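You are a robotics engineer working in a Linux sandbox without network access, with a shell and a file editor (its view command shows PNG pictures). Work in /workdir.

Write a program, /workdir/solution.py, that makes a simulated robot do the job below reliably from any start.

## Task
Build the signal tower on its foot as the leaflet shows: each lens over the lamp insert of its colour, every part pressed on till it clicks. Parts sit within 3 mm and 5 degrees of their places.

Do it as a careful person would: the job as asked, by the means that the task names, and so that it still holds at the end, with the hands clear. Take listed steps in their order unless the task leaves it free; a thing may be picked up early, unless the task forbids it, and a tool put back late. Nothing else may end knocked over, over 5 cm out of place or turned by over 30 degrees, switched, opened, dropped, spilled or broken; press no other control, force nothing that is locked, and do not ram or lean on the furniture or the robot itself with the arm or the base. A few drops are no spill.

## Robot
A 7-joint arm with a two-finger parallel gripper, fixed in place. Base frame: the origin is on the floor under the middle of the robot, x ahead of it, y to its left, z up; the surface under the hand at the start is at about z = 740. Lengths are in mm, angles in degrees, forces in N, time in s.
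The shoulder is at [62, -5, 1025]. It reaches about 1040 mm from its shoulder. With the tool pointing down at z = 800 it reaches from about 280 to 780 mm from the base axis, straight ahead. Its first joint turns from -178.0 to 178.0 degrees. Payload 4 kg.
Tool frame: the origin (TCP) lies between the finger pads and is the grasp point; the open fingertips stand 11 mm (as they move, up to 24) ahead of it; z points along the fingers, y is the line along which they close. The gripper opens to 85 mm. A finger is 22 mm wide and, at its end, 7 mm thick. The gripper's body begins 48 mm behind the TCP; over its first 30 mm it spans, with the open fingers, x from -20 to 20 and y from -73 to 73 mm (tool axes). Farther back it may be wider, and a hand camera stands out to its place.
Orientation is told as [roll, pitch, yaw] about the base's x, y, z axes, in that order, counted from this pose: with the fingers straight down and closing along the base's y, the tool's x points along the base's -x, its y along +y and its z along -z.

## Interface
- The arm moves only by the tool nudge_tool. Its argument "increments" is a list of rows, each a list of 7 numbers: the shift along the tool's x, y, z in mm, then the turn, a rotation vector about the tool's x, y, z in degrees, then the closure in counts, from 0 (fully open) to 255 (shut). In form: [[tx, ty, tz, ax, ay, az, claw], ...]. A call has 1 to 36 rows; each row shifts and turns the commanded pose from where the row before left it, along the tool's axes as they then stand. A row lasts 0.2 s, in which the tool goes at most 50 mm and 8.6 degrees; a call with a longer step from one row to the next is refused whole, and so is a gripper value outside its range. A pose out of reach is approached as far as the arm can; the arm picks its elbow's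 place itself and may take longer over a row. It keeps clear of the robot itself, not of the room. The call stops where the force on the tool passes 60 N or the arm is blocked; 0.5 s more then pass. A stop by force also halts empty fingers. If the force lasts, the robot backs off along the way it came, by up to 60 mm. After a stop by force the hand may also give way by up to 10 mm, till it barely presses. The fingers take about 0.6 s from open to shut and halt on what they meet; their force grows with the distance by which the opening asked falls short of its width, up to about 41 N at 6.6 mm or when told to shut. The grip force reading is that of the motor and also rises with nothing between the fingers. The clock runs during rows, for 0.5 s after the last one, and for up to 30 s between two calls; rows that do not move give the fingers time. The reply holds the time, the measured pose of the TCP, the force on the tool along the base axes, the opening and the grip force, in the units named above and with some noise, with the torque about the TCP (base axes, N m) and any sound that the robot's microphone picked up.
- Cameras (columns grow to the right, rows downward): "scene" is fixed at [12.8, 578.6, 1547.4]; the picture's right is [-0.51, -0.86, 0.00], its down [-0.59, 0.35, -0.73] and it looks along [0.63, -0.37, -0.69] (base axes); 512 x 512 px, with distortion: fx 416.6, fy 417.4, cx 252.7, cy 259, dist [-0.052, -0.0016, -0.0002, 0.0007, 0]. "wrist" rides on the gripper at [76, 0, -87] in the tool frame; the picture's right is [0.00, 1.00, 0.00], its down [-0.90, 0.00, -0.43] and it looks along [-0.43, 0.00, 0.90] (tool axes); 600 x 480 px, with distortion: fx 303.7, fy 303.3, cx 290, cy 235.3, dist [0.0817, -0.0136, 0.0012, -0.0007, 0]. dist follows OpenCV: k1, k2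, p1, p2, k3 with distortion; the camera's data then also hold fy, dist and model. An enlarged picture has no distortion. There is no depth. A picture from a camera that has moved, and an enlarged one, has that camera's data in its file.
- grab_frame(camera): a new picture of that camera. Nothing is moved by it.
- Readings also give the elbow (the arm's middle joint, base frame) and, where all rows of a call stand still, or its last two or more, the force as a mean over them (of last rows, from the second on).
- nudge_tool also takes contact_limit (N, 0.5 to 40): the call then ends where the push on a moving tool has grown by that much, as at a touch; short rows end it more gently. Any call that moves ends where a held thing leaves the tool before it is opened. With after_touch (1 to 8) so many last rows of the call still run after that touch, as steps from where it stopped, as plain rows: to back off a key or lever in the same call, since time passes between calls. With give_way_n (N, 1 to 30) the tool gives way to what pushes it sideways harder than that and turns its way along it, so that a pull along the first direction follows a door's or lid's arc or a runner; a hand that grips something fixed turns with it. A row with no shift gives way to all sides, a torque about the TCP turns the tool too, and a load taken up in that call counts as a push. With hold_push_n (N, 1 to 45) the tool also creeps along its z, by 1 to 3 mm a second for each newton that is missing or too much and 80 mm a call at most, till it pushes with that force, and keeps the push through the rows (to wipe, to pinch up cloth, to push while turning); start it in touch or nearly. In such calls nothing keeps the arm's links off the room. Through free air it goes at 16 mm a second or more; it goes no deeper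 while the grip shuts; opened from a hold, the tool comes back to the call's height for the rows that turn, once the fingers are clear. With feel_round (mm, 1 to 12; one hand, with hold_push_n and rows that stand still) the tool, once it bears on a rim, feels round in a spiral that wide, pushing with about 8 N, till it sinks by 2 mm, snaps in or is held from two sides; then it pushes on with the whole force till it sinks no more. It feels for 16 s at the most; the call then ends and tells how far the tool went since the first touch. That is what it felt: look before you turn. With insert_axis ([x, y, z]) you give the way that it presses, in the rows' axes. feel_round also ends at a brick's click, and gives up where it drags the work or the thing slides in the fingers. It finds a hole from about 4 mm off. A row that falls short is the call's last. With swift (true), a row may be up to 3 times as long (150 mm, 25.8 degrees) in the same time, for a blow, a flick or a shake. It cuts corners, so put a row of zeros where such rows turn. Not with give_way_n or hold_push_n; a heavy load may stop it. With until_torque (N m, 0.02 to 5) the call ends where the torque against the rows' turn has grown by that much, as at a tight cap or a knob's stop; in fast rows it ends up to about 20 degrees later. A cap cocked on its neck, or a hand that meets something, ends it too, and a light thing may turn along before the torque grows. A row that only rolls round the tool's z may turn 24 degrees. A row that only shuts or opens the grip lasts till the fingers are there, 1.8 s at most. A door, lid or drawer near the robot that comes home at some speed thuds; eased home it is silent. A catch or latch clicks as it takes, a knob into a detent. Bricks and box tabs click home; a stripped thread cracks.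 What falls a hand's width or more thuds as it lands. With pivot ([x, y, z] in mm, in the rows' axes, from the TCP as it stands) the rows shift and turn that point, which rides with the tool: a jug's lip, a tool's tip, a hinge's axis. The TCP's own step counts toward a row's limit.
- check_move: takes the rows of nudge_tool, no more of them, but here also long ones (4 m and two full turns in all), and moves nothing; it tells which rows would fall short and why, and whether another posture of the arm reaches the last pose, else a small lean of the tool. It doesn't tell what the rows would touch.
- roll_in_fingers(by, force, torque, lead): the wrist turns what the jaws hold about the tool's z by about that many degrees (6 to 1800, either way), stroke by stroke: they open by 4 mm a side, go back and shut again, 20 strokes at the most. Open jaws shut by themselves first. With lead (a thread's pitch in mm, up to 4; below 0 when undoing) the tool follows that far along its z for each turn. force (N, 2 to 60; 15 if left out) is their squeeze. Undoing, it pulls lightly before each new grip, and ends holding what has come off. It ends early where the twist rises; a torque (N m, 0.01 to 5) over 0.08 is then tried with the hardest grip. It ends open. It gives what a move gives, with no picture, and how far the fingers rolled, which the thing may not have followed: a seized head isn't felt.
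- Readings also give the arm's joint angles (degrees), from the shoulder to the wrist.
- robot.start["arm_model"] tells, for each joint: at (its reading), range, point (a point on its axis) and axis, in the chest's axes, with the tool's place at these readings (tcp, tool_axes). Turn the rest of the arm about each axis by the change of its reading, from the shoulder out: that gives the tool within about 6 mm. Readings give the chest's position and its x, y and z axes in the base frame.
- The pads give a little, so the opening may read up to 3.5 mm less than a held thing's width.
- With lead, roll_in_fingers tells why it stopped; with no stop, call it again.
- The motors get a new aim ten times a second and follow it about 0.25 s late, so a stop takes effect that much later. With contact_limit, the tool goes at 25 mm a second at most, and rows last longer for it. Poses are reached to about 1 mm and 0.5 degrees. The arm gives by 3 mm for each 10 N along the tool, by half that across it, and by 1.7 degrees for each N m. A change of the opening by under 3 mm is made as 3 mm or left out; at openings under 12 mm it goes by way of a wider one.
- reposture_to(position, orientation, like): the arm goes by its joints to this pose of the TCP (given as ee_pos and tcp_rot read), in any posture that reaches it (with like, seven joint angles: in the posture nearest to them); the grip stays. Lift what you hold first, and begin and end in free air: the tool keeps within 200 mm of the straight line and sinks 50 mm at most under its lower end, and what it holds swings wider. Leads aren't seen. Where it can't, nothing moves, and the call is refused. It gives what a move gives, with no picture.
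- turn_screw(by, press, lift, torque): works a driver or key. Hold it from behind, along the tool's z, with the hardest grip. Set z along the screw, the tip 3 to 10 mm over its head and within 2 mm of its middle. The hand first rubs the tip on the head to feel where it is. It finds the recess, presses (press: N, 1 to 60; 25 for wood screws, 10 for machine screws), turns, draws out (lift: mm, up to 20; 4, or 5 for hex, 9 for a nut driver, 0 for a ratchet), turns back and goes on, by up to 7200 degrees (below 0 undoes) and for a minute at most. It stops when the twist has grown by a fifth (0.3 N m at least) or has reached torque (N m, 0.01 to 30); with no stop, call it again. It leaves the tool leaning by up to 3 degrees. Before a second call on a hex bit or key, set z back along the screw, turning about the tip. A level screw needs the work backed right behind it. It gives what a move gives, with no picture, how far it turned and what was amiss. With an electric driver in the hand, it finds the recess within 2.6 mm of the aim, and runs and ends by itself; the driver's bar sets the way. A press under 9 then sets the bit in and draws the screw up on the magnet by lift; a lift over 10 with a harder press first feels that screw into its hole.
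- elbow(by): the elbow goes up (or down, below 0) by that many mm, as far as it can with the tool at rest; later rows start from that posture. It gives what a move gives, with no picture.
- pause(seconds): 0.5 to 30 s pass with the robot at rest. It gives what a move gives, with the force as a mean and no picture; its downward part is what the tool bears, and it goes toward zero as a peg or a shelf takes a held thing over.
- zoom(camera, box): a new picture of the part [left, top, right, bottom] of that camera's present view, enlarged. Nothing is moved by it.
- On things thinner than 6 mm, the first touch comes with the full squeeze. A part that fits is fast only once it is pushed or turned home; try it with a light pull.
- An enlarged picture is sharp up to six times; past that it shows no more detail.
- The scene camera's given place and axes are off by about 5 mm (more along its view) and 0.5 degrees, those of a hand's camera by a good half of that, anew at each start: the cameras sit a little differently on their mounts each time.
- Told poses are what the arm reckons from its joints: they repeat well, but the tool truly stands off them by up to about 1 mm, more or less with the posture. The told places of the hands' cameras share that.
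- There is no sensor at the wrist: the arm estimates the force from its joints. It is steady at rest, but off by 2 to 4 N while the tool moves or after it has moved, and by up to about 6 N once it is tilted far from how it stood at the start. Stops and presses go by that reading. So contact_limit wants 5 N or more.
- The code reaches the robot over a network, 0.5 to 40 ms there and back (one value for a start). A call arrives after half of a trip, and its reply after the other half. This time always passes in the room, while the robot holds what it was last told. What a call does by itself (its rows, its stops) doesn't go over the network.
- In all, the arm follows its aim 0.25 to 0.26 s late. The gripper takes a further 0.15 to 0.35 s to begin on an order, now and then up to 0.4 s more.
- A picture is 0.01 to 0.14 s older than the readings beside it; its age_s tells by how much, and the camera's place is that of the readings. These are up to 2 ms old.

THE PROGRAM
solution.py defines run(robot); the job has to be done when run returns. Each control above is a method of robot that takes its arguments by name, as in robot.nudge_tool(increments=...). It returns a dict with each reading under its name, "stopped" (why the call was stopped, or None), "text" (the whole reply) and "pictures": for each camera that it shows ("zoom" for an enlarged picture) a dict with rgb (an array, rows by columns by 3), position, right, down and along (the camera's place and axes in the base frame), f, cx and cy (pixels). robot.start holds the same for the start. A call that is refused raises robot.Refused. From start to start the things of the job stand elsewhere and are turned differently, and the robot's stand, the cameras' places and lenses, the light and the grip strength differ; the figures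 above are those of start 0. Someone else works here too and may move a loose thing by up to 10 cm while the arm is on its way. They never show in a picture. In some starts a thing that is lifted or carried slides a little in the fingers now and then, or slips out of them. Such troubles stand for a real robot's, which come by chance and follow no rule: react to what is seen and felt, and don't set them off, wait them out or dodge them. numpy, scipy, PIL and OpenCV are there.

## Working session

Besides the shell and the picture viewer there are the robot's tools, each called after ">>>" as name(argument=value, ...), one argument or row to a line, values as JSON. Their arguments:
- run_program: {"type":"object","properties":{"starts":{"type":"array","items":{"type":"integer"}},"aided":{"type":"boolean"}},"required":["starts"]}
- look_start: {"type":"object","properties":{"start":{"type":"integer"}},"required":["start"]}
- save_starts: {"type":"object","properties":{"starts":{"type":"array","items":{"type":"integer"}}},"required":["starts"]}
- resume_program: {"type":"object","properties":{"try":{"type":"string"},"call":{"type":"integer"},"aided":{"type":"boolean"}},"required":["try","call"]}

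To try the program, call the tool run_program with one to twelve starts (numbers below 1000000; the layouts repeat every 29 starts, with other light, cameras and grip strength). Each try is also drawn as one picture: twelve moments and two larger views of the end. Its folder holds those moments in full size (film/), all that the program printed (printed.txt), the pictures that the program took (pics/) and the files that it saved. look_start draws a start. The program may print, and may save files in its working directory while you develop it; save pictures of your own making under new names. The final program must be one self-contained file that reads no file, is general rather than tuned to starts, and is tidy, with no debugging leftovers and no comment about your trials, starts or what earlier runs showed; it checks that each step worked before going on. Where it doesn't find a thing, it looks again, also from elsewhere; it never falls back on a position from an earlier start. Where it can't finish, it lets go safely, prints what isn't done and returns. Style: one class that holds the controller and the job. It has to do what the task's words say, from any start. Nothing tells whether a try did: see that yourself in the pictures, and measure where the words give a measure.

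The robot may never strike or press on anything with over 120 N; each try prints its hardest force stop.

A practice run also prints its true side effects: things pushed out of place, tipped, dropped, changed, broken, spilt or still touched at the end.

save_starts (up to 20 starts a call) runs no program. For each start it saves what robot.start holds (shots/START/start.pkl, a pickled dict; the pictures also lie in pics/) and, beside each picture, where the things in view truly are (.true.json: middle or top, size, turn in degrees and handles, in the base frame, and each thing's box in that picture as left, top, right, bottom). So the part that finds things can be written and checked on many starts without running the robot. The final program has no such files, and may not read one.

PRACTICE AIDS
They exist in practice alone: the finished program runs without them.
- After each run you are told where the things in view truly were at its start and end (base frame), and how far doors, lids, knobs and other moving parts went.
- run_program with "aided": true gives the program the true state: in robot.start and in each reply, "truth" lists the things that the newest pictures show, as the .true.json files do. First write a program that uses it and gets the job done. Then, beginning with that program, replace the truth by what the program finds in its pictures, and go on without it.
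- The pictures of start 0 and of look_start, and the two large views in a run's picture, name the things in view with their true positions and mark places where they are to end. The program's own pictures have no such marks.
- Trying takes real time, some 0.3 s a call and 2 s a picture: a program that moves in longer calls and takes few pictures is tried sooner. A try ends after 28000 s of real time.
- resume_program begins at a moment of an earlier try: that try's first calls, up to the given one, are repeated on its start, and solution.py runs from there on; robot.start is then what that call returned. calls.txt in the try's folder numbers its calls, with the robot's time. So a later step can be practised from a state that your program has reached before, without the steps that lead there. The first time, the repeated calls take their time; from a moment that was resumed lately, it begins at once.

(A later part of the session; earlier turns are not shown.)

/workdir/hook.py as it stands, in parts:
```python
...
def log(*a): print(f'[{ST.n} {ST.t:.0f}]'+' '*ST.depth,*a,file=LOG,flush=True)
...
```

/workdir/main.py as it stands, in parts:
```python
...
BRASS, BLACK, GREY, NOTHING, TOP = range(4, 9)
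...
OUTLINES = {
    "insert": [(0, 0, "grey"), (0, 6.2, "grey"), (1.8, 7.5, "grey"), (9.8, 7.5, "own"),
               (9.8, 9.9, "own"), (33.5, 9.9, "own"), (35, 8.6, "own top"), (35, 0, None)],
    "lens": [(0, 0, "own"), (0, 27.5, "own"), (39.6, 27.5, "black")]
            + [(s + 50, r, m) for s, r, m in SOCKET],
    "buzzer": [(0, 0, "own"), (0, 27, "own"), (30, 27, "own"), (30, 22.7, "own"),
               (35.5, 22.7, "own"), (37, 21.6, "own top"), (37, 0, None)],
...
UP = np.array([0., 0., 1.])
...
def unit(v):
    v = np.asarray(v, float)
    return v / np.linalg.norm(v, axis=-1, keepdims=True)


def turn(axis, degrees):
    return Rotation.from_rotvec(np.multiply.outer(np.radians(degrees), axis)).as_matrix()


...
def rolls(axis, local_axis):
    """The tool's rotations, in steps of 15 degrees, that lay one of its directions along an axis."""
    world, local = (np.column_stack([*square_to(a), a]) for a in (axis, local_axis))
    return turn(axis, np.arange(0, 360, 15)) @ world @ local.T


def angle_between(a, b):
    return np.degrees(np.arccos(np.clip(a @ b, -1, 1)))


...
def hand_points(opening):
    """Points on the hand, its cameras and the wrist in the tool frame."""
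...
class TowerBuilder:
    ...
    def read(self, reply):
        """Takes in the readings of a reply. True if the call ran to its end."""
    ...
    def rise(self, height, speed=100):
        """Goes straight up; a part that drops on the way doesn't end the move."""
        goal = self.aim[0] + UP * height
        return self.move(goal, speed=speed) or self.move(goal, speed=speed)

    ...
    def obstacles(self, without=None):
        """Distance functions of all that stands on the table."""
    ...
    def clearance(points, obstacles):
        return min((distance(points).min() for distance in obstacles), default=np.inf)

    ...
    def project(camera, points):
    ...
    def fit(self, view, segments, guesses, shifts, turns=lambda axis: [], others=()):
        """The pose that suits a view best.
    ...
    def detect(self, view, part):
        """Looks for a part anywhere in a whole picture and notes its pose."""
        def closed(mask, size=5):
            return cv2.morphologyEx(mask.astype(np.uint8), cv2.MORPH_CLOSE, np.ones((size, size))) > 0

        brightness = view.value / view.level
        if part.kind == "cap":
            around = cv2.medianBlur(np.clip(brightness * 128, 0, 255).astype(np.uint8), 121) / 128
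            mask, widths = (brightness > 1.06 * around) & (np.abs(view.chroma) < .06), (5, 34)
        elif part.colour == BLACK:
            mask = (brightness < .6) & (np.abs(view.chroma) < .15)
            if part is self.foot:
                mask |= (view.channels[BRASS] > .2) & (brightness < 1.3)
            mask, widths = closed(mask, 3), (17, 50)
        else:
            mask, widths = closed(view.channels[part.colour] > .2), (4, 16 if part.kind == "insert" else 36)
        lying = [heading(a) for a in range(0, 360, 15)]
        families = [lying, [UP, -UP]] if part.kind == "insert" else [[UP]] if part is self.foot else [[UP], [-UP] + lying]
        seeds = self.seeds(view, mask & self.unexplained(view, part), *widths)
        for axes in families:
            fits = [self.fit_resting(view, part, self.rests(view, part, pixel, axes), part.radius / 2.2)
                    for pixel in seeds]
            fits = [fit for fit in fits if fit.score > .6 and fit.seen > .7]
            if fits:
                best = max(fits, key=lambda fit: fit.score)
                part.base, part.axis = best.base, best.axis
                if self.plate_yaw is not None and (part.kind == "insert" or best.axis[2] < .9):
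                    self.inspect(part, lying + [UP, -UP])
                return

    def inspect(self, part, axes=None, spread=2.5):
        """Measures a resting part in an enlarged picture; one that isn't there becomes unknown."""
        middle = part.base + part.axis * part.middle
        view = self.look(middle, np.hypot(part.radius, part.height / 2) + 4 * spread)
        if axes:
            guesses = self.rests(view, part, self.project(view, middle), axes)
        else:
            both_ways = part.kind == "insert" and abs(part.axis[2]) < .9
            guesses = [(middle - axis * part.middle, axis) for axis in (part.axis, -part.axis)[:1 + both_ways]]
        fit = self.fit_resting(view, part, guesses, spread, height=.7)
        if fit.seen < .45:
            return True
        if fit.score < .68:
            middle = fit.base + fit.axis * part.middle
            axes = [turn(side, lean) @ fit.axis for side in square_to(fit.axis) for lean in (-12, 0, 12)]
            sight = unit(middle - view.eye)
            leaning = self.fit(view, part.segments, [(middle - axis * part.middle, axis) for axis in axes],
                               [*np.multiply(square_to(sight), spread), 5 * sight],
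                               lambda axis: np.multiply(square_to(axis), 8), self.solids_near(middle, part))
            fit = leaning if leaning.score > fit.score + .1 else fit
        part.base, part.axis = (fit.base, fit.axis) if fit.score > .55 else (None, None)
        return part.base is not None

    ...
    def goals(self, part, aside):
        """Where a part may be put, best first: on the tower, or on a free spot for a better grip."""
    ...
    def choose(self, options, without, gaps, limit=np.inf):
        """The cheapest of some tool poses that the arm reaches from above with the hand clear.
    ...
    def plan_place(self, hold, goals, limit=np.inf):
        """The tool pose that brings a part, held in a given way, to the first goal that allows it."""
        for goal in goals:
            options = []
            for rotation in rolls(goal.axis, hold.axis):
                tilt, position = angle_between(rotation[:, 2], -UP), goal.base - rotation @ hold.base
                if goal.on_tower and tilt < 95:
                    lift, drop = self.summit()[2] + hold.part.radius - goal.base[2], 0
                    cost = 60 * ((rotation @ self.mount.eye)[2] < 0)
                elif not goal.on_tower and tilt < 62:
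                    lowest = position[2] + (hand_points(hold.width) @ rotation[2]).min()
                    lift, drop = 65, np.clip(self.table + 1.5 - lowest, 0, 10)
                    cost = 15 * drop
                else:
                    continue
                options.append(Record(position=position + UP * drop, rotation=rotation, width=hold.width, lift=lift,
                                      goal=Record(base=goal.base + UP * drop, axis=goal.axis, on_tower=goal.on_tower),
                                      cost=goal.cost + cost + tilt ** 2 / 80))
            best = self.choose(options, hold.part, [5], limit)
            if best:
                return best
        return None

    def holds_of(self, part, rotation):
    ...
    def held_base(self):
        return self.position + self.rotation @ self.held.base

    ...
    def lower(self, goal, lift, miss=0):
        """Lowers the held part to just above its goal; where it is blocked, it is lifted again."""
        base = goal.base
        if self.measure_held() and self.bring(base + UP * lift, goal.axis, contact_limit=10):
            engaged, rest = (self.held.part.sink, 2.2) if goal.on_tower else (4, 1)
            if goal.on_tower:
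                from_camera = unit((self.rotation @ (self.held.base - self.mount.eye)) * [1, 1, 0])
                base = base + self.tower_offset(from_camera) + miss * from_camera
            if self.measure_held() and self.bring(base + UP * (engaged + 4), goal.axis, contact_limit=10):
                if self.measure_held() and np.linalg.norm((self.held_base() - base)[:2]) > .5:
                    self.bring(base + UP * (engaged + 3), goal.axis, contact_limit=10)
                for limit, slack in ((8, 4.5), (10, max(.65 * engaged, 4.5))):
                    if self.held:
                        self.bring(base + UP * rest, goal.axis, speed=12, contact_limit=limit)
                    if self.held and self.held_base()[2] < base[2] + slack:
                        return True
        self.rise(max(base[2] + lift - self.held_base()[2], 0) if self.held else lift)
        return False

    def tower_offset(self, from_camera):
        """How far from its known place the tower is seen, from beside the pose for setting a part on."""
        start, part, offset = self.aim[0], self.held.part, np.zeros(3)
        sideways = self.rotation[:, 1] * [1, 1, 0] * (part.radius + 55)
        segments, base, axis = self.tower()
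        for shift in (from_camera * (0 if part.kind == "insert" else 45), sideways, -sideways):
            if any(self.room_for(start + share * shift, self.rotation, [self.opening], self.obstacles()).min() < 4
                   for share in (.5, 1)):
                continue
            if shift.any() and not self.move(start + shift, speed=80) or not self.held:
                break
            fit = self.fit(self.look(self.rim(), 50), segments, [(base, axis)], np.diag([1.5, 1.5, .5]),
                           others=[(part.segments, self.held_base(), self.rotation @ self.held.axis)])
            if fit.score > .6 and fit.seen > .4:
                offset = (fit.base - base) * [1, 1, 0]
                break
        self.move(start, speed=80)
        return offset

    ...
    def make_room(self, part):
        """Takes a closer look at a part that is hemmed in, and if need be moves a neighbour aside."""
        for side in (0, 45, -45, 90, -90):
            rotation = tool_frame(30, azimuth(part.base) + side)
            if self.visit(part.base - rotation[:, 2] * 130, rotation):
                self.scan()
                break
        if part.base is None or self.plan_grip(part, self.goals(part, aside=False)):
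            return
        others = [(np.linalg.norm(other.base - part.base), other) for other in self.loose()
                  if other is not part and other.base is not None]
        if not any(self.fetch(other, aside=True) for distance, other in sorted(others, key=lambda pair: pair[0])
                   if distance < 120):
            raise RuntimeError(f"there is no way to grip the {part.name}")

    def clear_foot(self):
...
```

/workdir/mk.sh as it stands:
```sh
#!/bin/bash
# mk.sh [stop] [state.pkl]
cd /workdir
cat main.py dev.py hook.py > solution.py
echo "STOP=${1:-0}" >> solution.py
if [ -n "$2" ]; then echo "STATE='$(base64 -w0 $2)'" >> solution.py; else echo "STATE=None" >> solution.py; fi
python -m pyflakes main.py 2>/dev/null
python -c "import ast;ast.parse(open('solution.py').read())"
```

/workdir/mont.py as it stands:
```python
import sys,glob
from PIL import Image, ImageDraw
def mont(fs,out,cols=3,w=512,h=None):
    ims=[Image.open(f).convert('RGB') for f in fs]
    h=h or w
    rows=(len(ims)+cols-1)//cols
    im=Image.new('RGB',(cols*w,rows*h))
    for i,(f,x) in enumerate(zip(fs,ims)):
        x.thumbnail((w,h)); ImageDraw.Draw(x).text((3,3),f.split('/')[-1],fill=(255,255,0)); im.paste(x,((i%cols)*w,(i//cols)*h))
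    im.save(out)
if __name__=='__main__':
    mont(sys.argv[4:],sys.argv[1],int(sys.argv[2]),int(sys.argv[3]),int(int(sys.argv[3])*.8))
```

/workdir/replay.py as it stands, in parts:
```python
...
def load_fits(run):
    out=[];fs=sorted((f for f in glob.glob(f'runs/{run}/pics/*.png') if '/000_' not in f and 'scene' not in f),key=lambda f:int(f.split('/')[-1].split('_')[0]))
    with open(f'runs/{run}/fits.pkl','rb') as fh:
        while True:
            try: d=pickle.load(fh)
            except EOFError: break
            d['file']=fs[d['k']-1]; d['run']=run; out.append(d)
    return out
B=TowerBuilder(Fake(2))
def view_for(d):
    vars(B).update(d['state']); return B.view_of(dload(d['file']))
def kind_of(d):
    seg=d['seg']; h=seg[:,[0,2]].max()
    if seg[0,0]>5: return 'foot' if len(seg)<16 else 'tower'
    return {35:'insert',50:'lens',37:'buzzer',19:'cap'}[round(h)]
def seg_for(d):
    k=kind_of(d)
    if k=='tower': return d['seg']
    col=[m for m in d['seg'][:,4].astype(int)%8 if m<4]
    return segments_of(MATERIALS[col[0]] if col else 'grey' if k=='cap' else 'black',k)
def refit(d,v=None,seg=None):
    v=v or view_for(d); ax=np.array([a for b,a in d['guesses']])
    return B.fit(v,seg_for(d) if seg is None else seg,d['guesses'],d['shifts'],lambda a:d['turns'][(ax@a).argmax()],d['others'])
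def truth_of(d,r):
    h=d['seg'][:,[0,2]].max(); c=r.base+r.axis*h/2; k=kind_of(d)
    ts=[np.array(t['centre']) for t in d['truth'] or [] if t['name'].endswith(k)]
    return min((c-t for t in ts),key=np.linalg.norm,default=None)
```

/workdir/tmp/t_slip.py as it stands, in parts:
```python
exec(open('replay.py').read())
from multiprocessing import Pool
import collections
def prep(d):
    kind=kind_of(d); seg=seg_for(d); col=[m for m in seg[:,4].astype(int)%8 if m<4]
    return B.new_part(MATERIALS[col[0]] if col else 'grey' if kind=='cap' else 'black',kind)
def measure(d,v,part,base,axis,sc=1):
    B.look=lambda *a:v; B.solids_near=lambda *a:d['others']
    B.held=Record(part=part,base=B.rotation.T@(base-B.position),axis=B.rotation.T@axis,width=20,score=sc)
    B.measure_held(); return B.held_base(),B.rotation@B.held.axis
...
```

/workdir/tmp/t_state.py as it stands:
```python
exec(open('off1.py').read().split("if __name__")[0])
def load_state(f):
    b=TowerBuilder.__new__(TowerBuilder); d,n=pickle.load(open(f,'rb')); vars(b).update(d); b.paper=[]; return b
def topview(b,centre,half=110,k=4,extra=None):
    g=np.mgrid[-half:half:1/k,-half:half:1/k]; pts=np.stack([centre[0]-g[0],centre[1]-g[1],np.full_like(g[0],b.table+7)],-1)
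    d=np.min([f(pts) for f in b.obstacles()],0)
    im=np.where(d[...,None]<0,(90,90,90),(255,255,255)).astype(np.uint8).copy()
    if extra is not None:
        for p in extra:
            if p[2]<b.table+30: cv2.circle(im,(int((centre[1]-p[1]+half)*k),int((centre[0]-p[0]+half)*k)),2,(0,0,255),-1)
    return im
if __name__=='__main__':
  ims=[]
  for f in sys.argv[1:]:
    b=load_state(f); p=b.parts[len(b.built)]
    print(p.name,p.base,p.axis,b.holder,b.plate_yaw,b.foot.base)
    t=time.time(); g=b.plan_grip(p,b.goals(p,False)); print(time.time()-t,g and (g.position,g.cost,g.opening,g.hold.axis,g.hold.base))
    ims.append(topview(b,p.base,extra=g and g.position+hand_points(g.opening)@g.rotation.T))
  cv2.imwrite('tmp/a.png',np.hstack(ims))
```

```bash
cd /workdir && cat > tmp/t_terr.py <<'EOF'
import re,sys,glob,numpy as np
np.set_printoptions(precision=1,suppress=True)
num=lambda s:np.array([float(x) for x in s.split()])
for d in sys.argv[1:]:
    L=open(d+'/log.txt').read().split('\n'); cur=None
    for l in L:
        if m:=re.search(r'plan_grip -> (\w+ insert).* lean (\S+) base \[(.*?)\]',l): cur=dict(name=m[1],plan=num(m[3]),lean=m[2],held=[],terr=[])
        elif 'plan_grip' in l: cur=None
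        elif cur and (m:=re.search(r'inspect .*TERR \[(.*?)\]',l)): cur['e0']=num(m[1])
        elif cur and (m:=re.search(r'measure_held -> sc (\S+) base \[(.*?)\].*TERR \[(.*?)\]',l)): cur['held'].append(num(m[2])); cur['terr'].append(num(m[3]))
        elif cur and (m:=re.search(r'lower \[.*tower True tilt (\d+)',l)): cur['tilt']=m[1]
        elif cur and 'lower -> ' in l and 'tilt' in cur:
            print(d[7:],cur['name'][:3],'lean',cur['lean'],'tilt',cur['tilt'],'e0',cur.get('e0'),'eN',cur['terr'][-1],'d',*[(h-cur['plan'])[::2] for h in cur['held']]); cur=None
EOF
python tmp/t_terr.py runs/025_start{1,4,7,8,9} runs/024_start13
```

```text
5_start1 blu lean -40.0 tilt 38 e0 [-0.1  1.1  0. ] eN [1.1 0.9 0.7] d [-1.4  0.9] [-2.8  0. ] [-2.8 -0.1] [-2.6  0. ]
5_start1 gre lean -40.0 tilt 40 e0 [ 0.2  1.5 -0. ] eN [0.3 0.6 0.2] d [0.3 0.1] [-0.9  0.8] [-1.1  1. ] [-1.  1.]
5_start1 ora lean -40.0 tilt 40 e0 [0.5 1.  0.1] eN [0.2 1.3 1.1] d [0.2 0.9] [-1.   1.1] [-1.1  0.9] [-1.4  1.2]
5_start1 red lean 80.0 tilt 80 e0 [-0.1  0.8  0.6] eN [ 0.4  1.2 -0.3] d [0.6 0.6] [0.4 3.4] [0.1 2.7] [-0.3  2.8]
5_start4 blu lean 70.0 tilt 70 e0 [-0.5 -0.8  0.6] eN [-1.1 -1.1  0.9] d [0.1 0.2] [ 1.3 -0.8] [ 1.7 -0.8] [ 1.2 -1. ]
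5_start4 gre lean 80.0 tilt 79 e0 [-1.  -0.4  0.3] eN [-0.1 -1.3  0.2] d [0.2 0. ] [ 0.9 -0.5] [ 1.1 -0.8] [ 1.6 -0.5]
5_start4 ora lean 80.0 tilt 80 e0 [-0.7 -0.1  0.4] eN [-0.7 -1.3  0.4] d [-0.1  0.2] [ 1.  -0.4] [ 0.7 -0.6] [ 1.  -0.6]
5_start4 red lean -40.0 tilt 40 e0 [-1.2 -1.1  0.1] eN [-1.2 -1.9  0.4] d [-0.5  0.1] [-0.8  1.3] [-0.9  1.3] [-1.3  1.5]
5_start7 blu lean -40.0 tilt 40 e0 [-0.1  0.8  0.1] eN [0.  0.7 0. ] d [0.  0.1] [-0.5 -1.2] [ 0.  -1.1] [-0.6 -1.3]
5_start7 gre lean -40.0 tilt 40 e0 [0.4 0.8 0.4] eN [-0.6  0.7  0.2] d [0.2 0.3] [ 0.  -0.6] [-0.2 -0.9] [-0.1 -1. ]
5_start7 ora lean -30.0 tilt 30 e0 [-0.   0.6 -0. ] eN [0.6 1.8 0.5] d [0.2 0.6] [-1.3  0.2] [-1.4  0.5] [-1.4  0.4]
5_start7 red lean 70.0 tilt 70 e0 [-0.   1.3  0.9] eN [0.3 0.8 0.7] d [-0.6  0.4] [0.9 3. ] [-0.5  3.1] [-0.7  3.4]
5_start8 blu lean 80.0 tilt 79 e0 [-0.4  1.5  0.5] eN [-0.6  1.1 -0. ] d [-1.3  0.2] [-0.8  1. ] [-0.9  0.9] [-1.   0.8]
5_start8 gre lean 70.0 tilt 70 e0 [-0.5  1.2  1. ] eN [-1.4  1.8 -0.4] d [0.2 0.1] [2.3 2.3] [2.2 2.5] [1.9 2.4]
5_start8 ora lean 80.0 tilt 80 e0 [-0.7  1.9  0.9] eN [-1.2  2.  -0.5] d [-0.2  0. ] [0.  0.7] [1.5 2.7] [0.4 3.3]
5_start8 red lean 80.0 tilt 80 e0 [-1.   1.5  0.5] eN [-1.2  1.3 -0.4] d [0.4 0.2] [2.  1.1] [2.2 1.1] [1.9 1.3]
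5_start9 blu lean -30.0 tilt 30 e0 [ 0.4 -0.3  0.6] eN [ 0.9 -0.   1.6] d [-0.1 -0.1] [-1. -1.] [-0.7 -0.9] [-1.1 -1.2]
5_start9 gre lean -30.0 tilt 30 e0 [ 1.  -0.7  0.7] eN [ 1.  -1.   0.3] d [-0.1  0.2] [-0.8  0.3] [-1.5  0.6] [-1.   0.6]
5_start9 ora lean -30.0 tilt 30 e0 [ 0.6 -0.7  0.5] eN [ 0.3 -0.7  0.5] d [-0.3  0.3] [-1.5 -0.1] [-1.5  0.2] [-1.7  0.1]
5_start9 red lean 70.0 tilt 70 e0 [ 1.2 -0.8  0.6] eN [-0.1  0.2  0.3] d [-0.1  0.2] [1.4 0.5] [1.3 0.7] [1.4 0.8]
4_start13 blu lean 70.0 tilt 70 e0 [-0.3  1.4  0.8] eN [ 0.7  4.3 -0. ] d [-0.5  0.7] [ 1.3 -0.2] [ 1.2 -0.1] [ 0.9 -0.1]
4_start13 gre lean -40.0 tilt 40 e0 [ 2.1  1.9 -0.3] eN [-0.1  2.4 -0.4] d [ 0.1 -0.3] [-0.6  1. ] [-0.3  0.4] [-0.5  0.5]
4_start13 ora lean 80.0 tilt 80 e0 [-0.1  2.6  0.3] eN [ 0.9  3.8 -0.6] d [-1.   0.5] [-0.1  0.6] [-0.4  0.6] [-0.6  0.6]
4_start13 ora lean -30.0 tilt 30 e0 [1.2 3.1 1. ] eN [1.8 1.5 1.2] d [-0.4  0.4] [-0.8 -0.6] [-0.8 -1. ] [-0.8 -0.8]
4_start13 red lean -30.0 tilt 30 e0 [-0.1  2.1  0.1] eN [2.4 1.1 0.5] d [0.4 0.1] [-0.2 -1.5] [ 0.2 -1.2] [-0.2 -1. ]
```

```bash
cd /workdir && cat > tmp/t_buz.py <<'EOF'
exec(open('replay.py').read())
from multiprocessing import Pool
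src=open('tmp/t_slip.py').read(); exec(src[src.index('def prep'):src.index('def one')])
if len(sys.argv)>1 and sys.argv[1]=='1':
    OUTLINES['buzzer']=[(0, 0, "own"), (0, 27, "own"), (30, 27, "own top"), (30, 22.7, "own"),(35.5, 22.7, "own"), (37, 21.6, "own top"), (37, 0, None)]
def one(a):
    i,d,ref=a; rng=np.random.default_rng(i); v=view_for(d); part=prep(d); x,y,z=B.rotation.T
    base,axis=B.position+B.rotation@ref[0],B.rotation@ref[1]
    b0,a0=measure(d,v,part,base,axis,.9); out=[(np.linalg.norm(b0-base),angle_between(a0,axis),B.held.score)]
    for k in range(3):
        g=unit(-UP+y*y[2]) if k else unit(rng.normal()*x+rng.normal()*z)*.5
        m=rng.uniform(2,15); R=turn(y,rng.uniform(-7,7)); mid=base+axis*part.middle; ax=R@axis
        b1,a1=measure(d,v,part,mid-g*m-ax*part.middle,ax,.9)
        out.append((np.linalg.norm(b1-base),angle_between(a1,axis),B.held.score))
    return d['run'],d['n'],out
ds=[]
for run in sorted(glob.glob('runs/02[45]_start*')):
    F={};ref=None
    for d in load_fits(run[5:]):
        if d['tag']=='measure_held' and kind_of(d)=='buzzer' and d['n'] not in F:
            F[d['n']]=d; s=d['state']; r=d['result']
            if ref is None: ref=(s['rotation'].T@(r.base-s['position']),s['rotation'].T@r.axis)
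            ds.append((len(ds),d,ref))
with Pool(2) as p: R=p.map(one,ds)
A=np.array([o for _,_,o in R])
for (run,n,o) in R:
    if any(e>3.5 or a>5 for e,a,s in o): print(run[2:],n,' | '.join('%.1f %.0f %.2f'%x for x in o))
print(len(A),'still',np.percentile(A[:,0],[50,90],0).round(2).tolist(),'min score %.2f'%A[:,0,2].min(),'slipped bad',((A[:,1:,0]>3.5)|(A[:,1:,1]>5)).sum())
EOF
python tmp/t_buz.py 0; python tmp/t_buz.py 1
```

```text
4_start13 406 0.0 0 0.85 | 0.1 1 0.84 | 1.7 9 0.91 | 1.7 9 0.91
4_start13 412 0.9 0 0.82 | 1.0 2 0.78 | 1.1 0 0.82 | 2.1 8 0.89
4_start13 414 0.7 0 0.85 | 2.2 8 0.93 | 2.3 8 0.92 | 1.8 6 0.86
4_start13 416 0.9 0 0.85 | 2.7 8 0.92 | 1.0 0 0.85 | 2.8 7 0.92
4_start17 445 0.1 0 0.89 | 2.0 7 0.83 | 0.1 0 0.89 | 0.1 0 0.89
4_start17 452 0.2 0 0.90 | 0.2 0 0.89 | 0.2 0 0.90 | 2.6 5 0.82
4_start23 342 0.3 0 0.90 | 0.3 0 0.90 | 1.8 5 0.82 | 0.3 0 0.90
4_start23 344 0.4 0 0.90 | 1.7 5 0.82 | 0.3 1 0.83 | 1.6 5 0.82
4_start5 337 0.0 0 0.80 | 0.0 0 0.79 | 1.8 9 0.85 | 1.8 9 0.85
4_start5 344 0.4 0 0.84 | 2.1 8 0.91 | 0.5 2 0.76 | 2.1 8 0.90
4_start5 346 0.5 0 0.85 | 2.1 8 0.90 | 2.2 8 0.90 | 2.0 8 0.89
4_start5 348 0.4 0 0.83 | 1.9 6 0.82 | 2.2 8 0.89 | 2.1 8 0.91
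5_start1 337 0.6 0 0.88 | 1.6 5 0.82 | 0.6 0 0.88 | 0.6 0 0.88
5_start3 327 0.0 0 0.91 | 0.0 0 0.91 | 1.1 6 0.90 | 0.0 0 0.91
5_start3 331 14.5 36 0.88 | 14.5 36 0.88 | 14.5 36 0.88 | 14.5 36 0.88
5_start3 332 14.3 36 0.88 | 14.3 36 0.88 | 14.3 36 0.88 | 14.3 36 0.88
5_start3 337 12.6 18 0.70 | 12.5 17 0.70 | 19.9 9 0.69 | 12.6 18 0.71
5_start3 338 12.8 18 0.71 | 12.6 17 0.69 | 0.9 0 0.56 | 12.6 17 0.69
5_start4 325 0.4 0 0.90 | 0.4 0 0.90 | 0.4 0 0.90 | 1.6 8 0.93
5_start4 332 0.8 0 0.87 | 1.9 8 0.90 | 0.8 0 0.87 | 1.7 8 0.92
5_start7 319 0.5 0 0.56 | 0.5 0 0.55 | 24.8 5 0.51 | 1.7 9 0.58
5_start7 324 0.5 0 0.55 | 0.5 0 0.55 | 1.7 9 0.59 | 1.7 9 0.59
5_start7 326 1.9 9 0.73 | 1.9 9 0.73 | 1.9 9 0.73 | 1.9 9 0.73
5_start8 404 0.7 2 0.88 | 0.7 2 0.89 | 1.2 6 0.76 | 0.7 2 0.89
5_start9 322 0.0 0 0.91 | 0.0 0 0.92 | 0.0 0 0.91 | 1.9 9 0.92
5_start9 326 0.4 0 0.90 | 1.0 5 0.89 | 0.4 0 0.90 | 0.4 0 0.90
5_start9 331 0.6 0 0.89 | 0.6 0 0.88 | 0.6 0 0.89 | 1.3 5 0.89
5_start9 333 0.7 0 0.87 | 2.1 8 0.91 | 2.1 8 0.90 | 2.2 8 0.90
41 still [[0.4, 0.08, 0.88], [1.87, 8.61, 0.91]] min score 0.55 slipped bad 53
4_start13 406 0.0 0 0.81 | 1.3 7 0.76 | 0.0 0 0.81 | 0.0 0 0.81
4_start5 348 0.5 0 0.81 | 1.6 6 0.74 | 0.5 0 0.81 | 0.5 0 0.81
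5_start3 331 0.2 0 0.64 | 2.3 1 0.57 | 20.8 36 0.73 | 26.0 39 0.77
5_start3 332 0.2 0 0.63 | 0.2 0 0.63 | 20.5 36 0.73 | 14.3 36 0.73
5_start3 337 0.7 0 0.63 | 0.7 0 0.64 | 12.6 18 0.56 | 2.5 2 0.60
5_start3 338 0.9 0 0.63 | 0.9 0 0.63 | 11.6 7 0.53 | 11.6 7 0.52
5_start7 315 0.0 0 0.86 | 1.1 7 0.77 | 0.0 0 0.85 | 0.0 0 0.86
41 still [[0.37, 0.07, 0.84], [0.78, 0.21, 0.87]] min score 0.62 slipped bad 10
```

```bash
cd /workdir && python - <<'EOF'
s=open('main.py').read()
s=s.replace('''(30, 27, "own"), (30, 22.7, "own"),''','''(30, 27, "own top"), (30, 22.7, "own"),''')
open('main.py','w').write(s)
EOF
cat > tmp/t_lens.py <<'EOF'
exec(open('replay.py').read())
from multiprocessing import Pool
import collections
def seg2(d):
    k=kind_of(d); seg=seg_for(d).copy()
    flat=(np.abs(seg[:,2]-seg[:,0])<.01)&(seg[:,1]==27)&(seg[:,3]==22.7)
    seg[flat,4]=BLACK+TOP; return seg
def one(d):
    v=view_for(d); r=refit(d,v); q=refit(d,v,seg2(d))
    return d['run'],d['n'],d['tag'],kind_of(d),r.score,q.score,np.linalg.norm(r.base-q.base),angle_between(r.axis,q.axis),truth_of(d,r),truth_of(d,q)
ds=[]
for run in sys.argv[1:]:
    seen=set()
    for d in load_fits(run):
        if d['n'] not in seen and kind_of(d) in('lens','foot','tower'): ds.append(d)
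        seen.add(d['n'])
with Pool(2) as p: R=p.map(one,ds)
G=collections.defaultdict(list)
for r in R:
    G[r[2],r[3]].append(r[4:8])
    if r[6]>1.5 or r[7]>3: print(r[0][2:],*r[1:4],'%.2f->%.2f moved %.1f ang %.1f'%r[4:8],r[8],r[9])
for k,v in G.items(): print(k,len(v),'mean',np.mean(v,0).round(2).tolist(),'min',np.min(v,0)[:2].round(2).tolist())
EOF
python tmp/t_lens.py 025_start3 025_start8 025_start9 024_start17
```

```text
4_start17 114 inspect lens 0.19->0.29 moved 8.0 ang 0.0 [13.6 -1.7  1.1] [ 5.7 -1.6  2.1]
('calibrate', 'foot') 32 mean [0.82, 0.79, 0.05, 0.0] min [0.74, 0.73]
('tower_offset', 'foot') 7 mean [0.76, 0.75, 0.02, 0.0] min [0.5, 0.49]
('inspect', 'lens') 62 mean [0.81, 0.8, 0.16, 0.0] min [0.19, 0.29]
('measure_held', 'lens') 73 mean [0.76, 0.76, 0.09, 0.15] min [0.09, 0.09]
('tower_offset', 'tower') 46 mean [0.8, 0.78, 0.03, 0.0] min [0.0, 0.0]
('press', 'lens') 16 mean [0.81, 0.81, 0.12, 0.17] min [0.77, 0.77]
```

```bash
cd /workdir && cat > tmp/t_a.py <<'EOF'
exec(open('tmp/t_state.py').read().split("if __name__")[0])
b=load_state('runs/025_start3/state0315.pkl'); p=b.parts[8]
for lean,base in ((-17.6,[-5.4,.6,13.3]),(-35.9,[6.9,-.5,11.4])):
    b.held=Record(part=p,base=np.array(base),axis=np.array([np.sin(np.radians(lean)),0,-np.cos(np.radians(lean))]),width=54,score=1)
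    g=b.goals(p,True); print(g[0].base,g[0].axis)
    r=b.plan_place(b.held,g); print(r and r.goal)
    for R in rolls(UP,b.held.axis)[:2]:
        pos=g[0].base-R@b.held.base; low=pos[2]+(hand_points(54)@R[2]).min(); print(low-b.table)
EOF
python tmp/t_a.py
```

```text
Traceback (most recent call last):
  File "/workdir/tmp/t_a.py", line 1, in <module>
    exec(open('tmp/t_state.py').read().split("if __name__")[0])
    ~~~~^^^^^^^^^^^^^^^^^^^^^^^^^^^^^^^^^^^^^^^^^^^^^^^^^^^^^^^
  File "<string>", line 1
    exec(open('off1.py').read().split("
                                      ^
SyntaxError: unterminated string literal (detected at line 1)
```

```bash
cd /workdir && sed -i '1s/.*/exec(open("replay.py").read());exec("\\n".join(open("tmp\/t_state.py").read().split("\\n")[1:3]))/' tmp/t_a.py && python tmp/t_a.py
```

```text
[486.6 277.2 741.3] [0. 0. 1.]
None
-11.490015648253006
-11.490015648253006
[486.6 277.2 741.3] [0. 0. 1.]
namespace(base=array([501.3, 285.6, 770.5]), axis=array([-0.9, -0.5,  0. ]), on_tower=False)
-9.493515056599335
-9.493515056599335
```

```bash
cd /workdir && python - <<'EOF'
s=open('main.py').read()
s=s.replace('''            fits = [fit for fit in fits if fit.score > .6 and fit.seen > .7]
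''','''            fits = [fit for fit in fits if self.is_plausible(view, part, fit)]
''')
s=s.replace('''    def inspect(self, part, axes=None, spread=2.5):''','''    def is_plausible(self, view, part, fit):
        """Whether a fit shows a part. Any edge suits the grey cap, so it must also be pale and lie free."""
        if fit.seen < .7 or fit.score < (.8 if part.kind == "cap" else .6):
            return False
        middle = fit.base + fit.axis * part.middle
        column, row = np.clip(self.project(view, middle), 0, view.size - 1).astype(int)
        return part.kind != "cap" or (view.value[row, column] > .75 * view.level
                                      and self.clearance(middle[None], self.obstacles(part)) > 0)

    def inspect(self, part, axes=None, spread=2.5):''')
s=s.replace('''        """The tool pose that brings a part, held in a given way, to the first goal that allows it."""
        for goal in goals:''','''        """The tool pose that brings a part, held in a given way, to the tower or else to the best other goal."""
        best = None
        for goal in goals:''')
s=s.replace('''np.clip(self.table + 1.5 - lowest, 0, 10)''','''np.clip(self.table + 1.5 - lowest, 0, 20)''')
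s=s.replace('''            best = self.choose(options, hold.part, [5], limit)
            if best:
                return best
        return None
''','''            best = self.choose(options, hold.part, [5], best.cost if best else limit) or best
            if best and goal.on_tower:
                break
        return best
''')
s=s.replace('''self.rise(max(base[2] + lift - self.held_base()[2], 0) if self.held else lift)''','''self.rise(max(base[2] + lift - self.held_base()[2], 15) if self.held else lift)''')
s=s.replace('''                   if distance < 120):
            raise RuntimeError(f"there is no way to grip the {part.name}")
''','''                   if distance < 120):
            part.base = None
''')
s=s.replace('''"""Takes a closer look at a part that is hemmed in, and if need be moves a neighbour aside."""''','''"""Takes a closer look at a part that is hemmed in; moves a neighbour aside, or else seeks it anew."""''')
open('main.py','w').write(s)
EOF
python tmp/t_a.py; awk -F'[][ ]' '$2>=300 && $2<=345' runs/025_start8/log.txt | grep -v "\.nudge\|inspect\|measure" | cut -c1-170
```

```text
[486.6 277.2 741.3] [0. 0. 1.]
namespace(base=array([486.6, 277.2, 754.3]), axis=array([0., 0., 1.]), on_tower=False)
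-11.490015648253006
-11.490015648253006
[486.6 277.2 741.3] [0. 0. 1.]
namespace(base=array([491.1, 293.6, 768.3]), axis=array([-0.3, -1. ,  0. ]), on_tower=False)
-9.493515056599335
-9.493515056599335
[300 482]     .repost [  1.  47.   0.  81. -17.  67. -40.] dq 0.0 err [ 0.3 -0.1 -0. ]  
[301 482]   scan -> unknown:  
[309 489]  pick -> True 
[309 489]  put 
[310 492]   travel -> FAILED [623.  290.9 964. ] [ 25.  36.   0. 126.   6. -52.  -2.] 
[310 492] advance ===== red insert
[313 495]  scan -> unknown: red insert 
[313 495]  survey 
[314 498]     .repost [ 24.   1.   0. 113.   6.  26.  -8.] dq 4.0 err [-0.2  0.2 -0.1]  
[316 498]   scan -> unknown:  
[316 498]  survey -> True 
[316 498]  plan_grip -> red insert pos [726.9  34.  770.2] tilt 11 q [  0.  73.   0.  21.  -6.  96. -35.] cost 186 open 36 lean 80.0 base [-24.2  -0.   24.9] y 0 
[316 498]  pick red insert
[318 506]     .repost [  0.  73.   0.  21.  -6.  96. -35.] dq 2.0 err [-0.5 -0.3 -0.2]  
[319 506]   scan -> unknown:  
[327 514]  pick -> True cpu1.7
[327 514]  put 
[328 523]     .repost [ 11.  31.   0. 123.  40. -59. -17.] dq 2.0 err [ 0.1 -0.2 -0.2]  
[329 524]   lower [639.3 301.1 912.5] tower True tilt 80 q [ 10.  45.  -2. 124.  35. -71.  -6.]
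[337 533]    tower_offset -> sc 0.64/0.04 [0. 0. 0.] cpu1.6
[342 537]   lower -> True [-0.1  0.4  2.5] cpu2.2
[344 539]  press red insert
```

```bash
cd /workdir && grep -h "tower_offset" runs/02[45]*/log.txt | awk '{print $6}' | awk -F/ '{n++; if($1>.6&&$2>.4)g++} END{print n,g}'; for d in runs/02[45]*; do grep -B4 "tower_offset" $d/log.txt | grep "lower \[\|tower_offset" | sed 's/.*tower True//' | paste - - | awk -v d=$d '{split($0,a,"sc "); split(a[2],b,"[/ ]"); if(b[1]<=.6||b[2]<=.4) print d,$0}' | cut -c6-150; done; ls runs/025_start8/f033*.jpg; python mont.py tmp/m1.png 4 400 runs/025_start8/f033[0-9].jpg
```

```text
103 77
024_start13 [49 109]   tower_offset -> sc 0.68/0.32 [ 0.5  2.9 -0. ] 	[86 159]   tower_offset -> sc 0.90/0.98 [-0.  -0.1  0. ] 
024_start13 [207 330]   tower_offset -> sc 0.56/0.28 [0. 0. 0.] 	[216 337]   tower_offset -> sc 0.59/0.27 [0. 0. 0.] 
024_start13 [226 345]   tower_offset -> sc 0.56/0.27 [0. 0. 0.] 	[272 414]   tower_offset -> sc 0.83/0.64 [ 1.8  0.5 -0. ] 
024_start17 [93 196]   tower_offset -> sc 0.67/0.34 [ 0.  -0.1 -0. ] 	[134 249]   tower_offset -> sc 0.85/1.00 [ 0.1 -0.2  0. ] 
024_start17 [168 301]   tower_offset -> sc 0.78/0.28 [ 0.6 -0.3 -0. ] 	[178 309]   tower_offset -> sc 0.79/0.28 [ 0.3 -0.1 -0. ] 
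024_start17 [415 670]   tower_offset -> sc 0.00/0.00 [0. 0. 0.] 	[451 720]   tower_offset -> sc 0.80/1.00 [-0.1 -0.3  0. ] 
024_start23 [117 208]   tower_offset -> sc 0.80/0.30 [-0.1  0.2 -0. ] 	[161 275]   tower_offset -> sc 0.87/0.71 [-0.5 -0.2 -0. ] 
024_start23 [194 321]   tower_offset -> sc 0.82/0.30 [-0.   0.4  0. ] 	[204 329]   tower_offset -> sc 0.80/0.30 [-0.   0.4 -0. ] 
024_start5 [68 140]   tower_offset -> sc 0.65/0.28 [ 0.2 -0.6 -0. ] 	[100 181]   tower_offset -> sc 0.82/1.00 [-0.4 -0.1  0. ] 
024_start5 [130 221]   tower_offset -> sc 0.72/0.31 [ 0.3 -0.5 -0. ] 	[176 287]   tower_offset -> sc 0.93/1.00 [ 0.1 -0.1  0. ] 
025_start1  tilt 80 q [ 49.  44.  -2. 127. -37. -73.   6.]	[267 416]    tower_offset -> sc 0.70/0.05 [0. 0. 0.] 
025_start3  tilt 70 q [-30.  57.  -1. 123.  74. -69.  -1.]	[58 124]    tower_offset -> sc 1.00/0.21 [0. 0. 0.] 
025_start3  tilt 60 q [ 34.  40.  -0. 127. -72. -55.  13.]	[131 225]    tower_offset -> sc 0.79/0.35 [0. 0. 0.] 
025_start4  tilt 70 q [-19.  57.  -2. 116.  80. -67.  -7.]	[56 134]    tower_offset -> sc 0.98/0.23 [0. 0. 0.] 
025_start4  tilt 79 q [-21.  58.  -2. 116.  81. -77.  -5.]	[123 232]    tower_offset -> sc 0.50/0.07 [0. 0. 0.] 
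025_start4  tilt 80 q [-21.  53.  -2. 117.  82. -77. -10.]	[192 328]    tower_offset -> sc 0.60/0.05 [0. 0. 0.] 
025_start7  tilt 70 q [-18.  38.  -1. 116.  88. -66. -28.]	[255 393]    tower_offset -> sc 0.88/0.20 [0. 0. 0.] cpu1.7
025_start8  tilt 79 q [ 12.  65.   1. 120.  33. -83.   2.]	[90 170]    tower_offset -> sc 0.68/0.11 [0. 0. 0.] 
025_start8  tilt 70 q [ 25.  50.   0. 126.   5. -66.  -0.]	[157 263]    tower_offset -> sc 0.88/0.29 [0. 0. 0.] 
025_start8  tilt 80 q [ 39.  52.   0. 126. -24. -78.   1.]	[248 408]    tower_offset -> sc 0.62/0.05 [0. 0. 0.] 
025_start8  tilt 80 q [ 10.  45.  -2. 124.  35. -71.  -6.]	[337 533]    tower_offset -> sc 0.64/0.04 [0. 0. 0.] cpu1.6
025_start9  tilt 70 q [  3.  35.   1. 124. -55. -56.  17.]	[263 409]    tower_offset -> sc 0.98/0.12 [0. 0. 0.] 
runs/025_start8/f0330.jpg
runs/025_start8/f0332.jpg
runs/025_start8/f0334.jpg
runs/025_start8/f0336.jpg
runs/025_start8/f0338.jpg
```

View /workdir/tmp/m1.png

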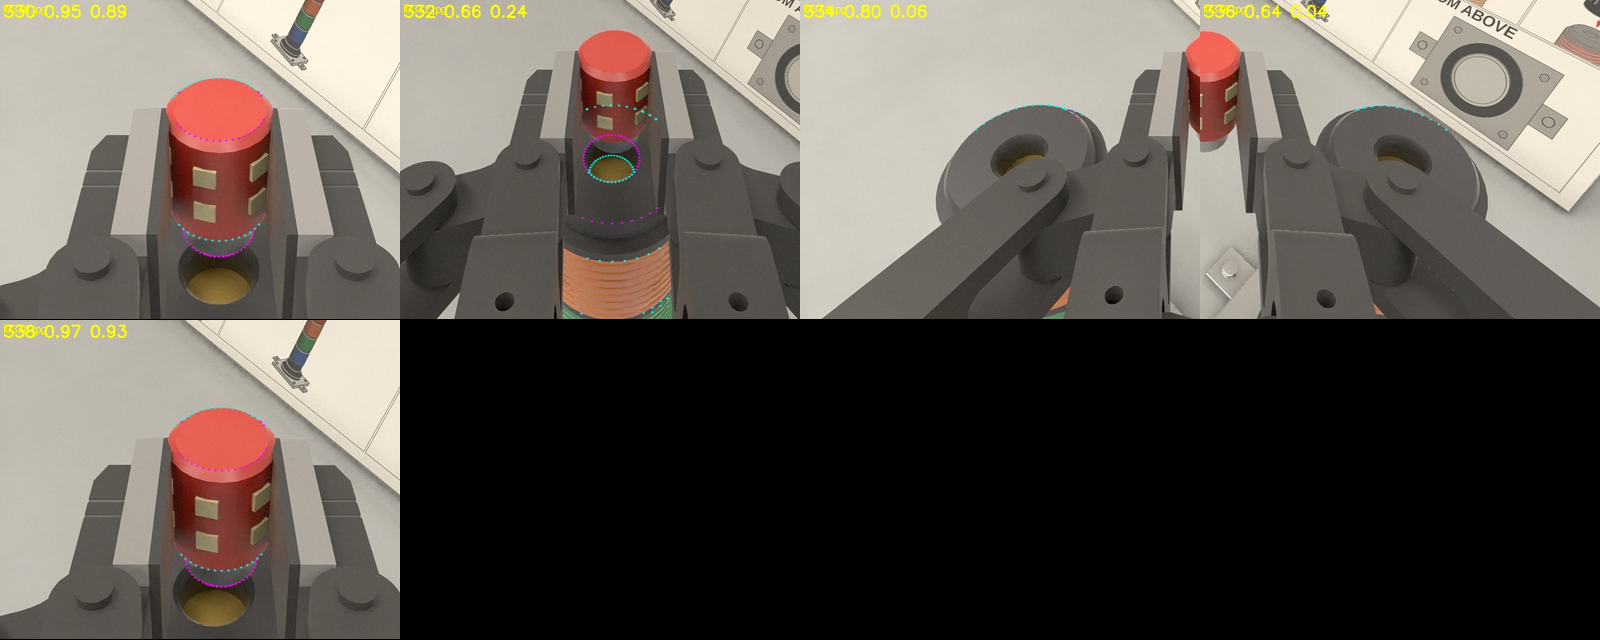

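```bash
cd /workdir && sed -i 's/if fit.score > .6 and fit.seen > .4:/if fit.score > .6 and fit.seen > .18:/' main.py && ./mk.sh && grep -n "seen > .18" main.py
```

```text
1205:            if fit.score > .6 and fit.seen > .18:
```

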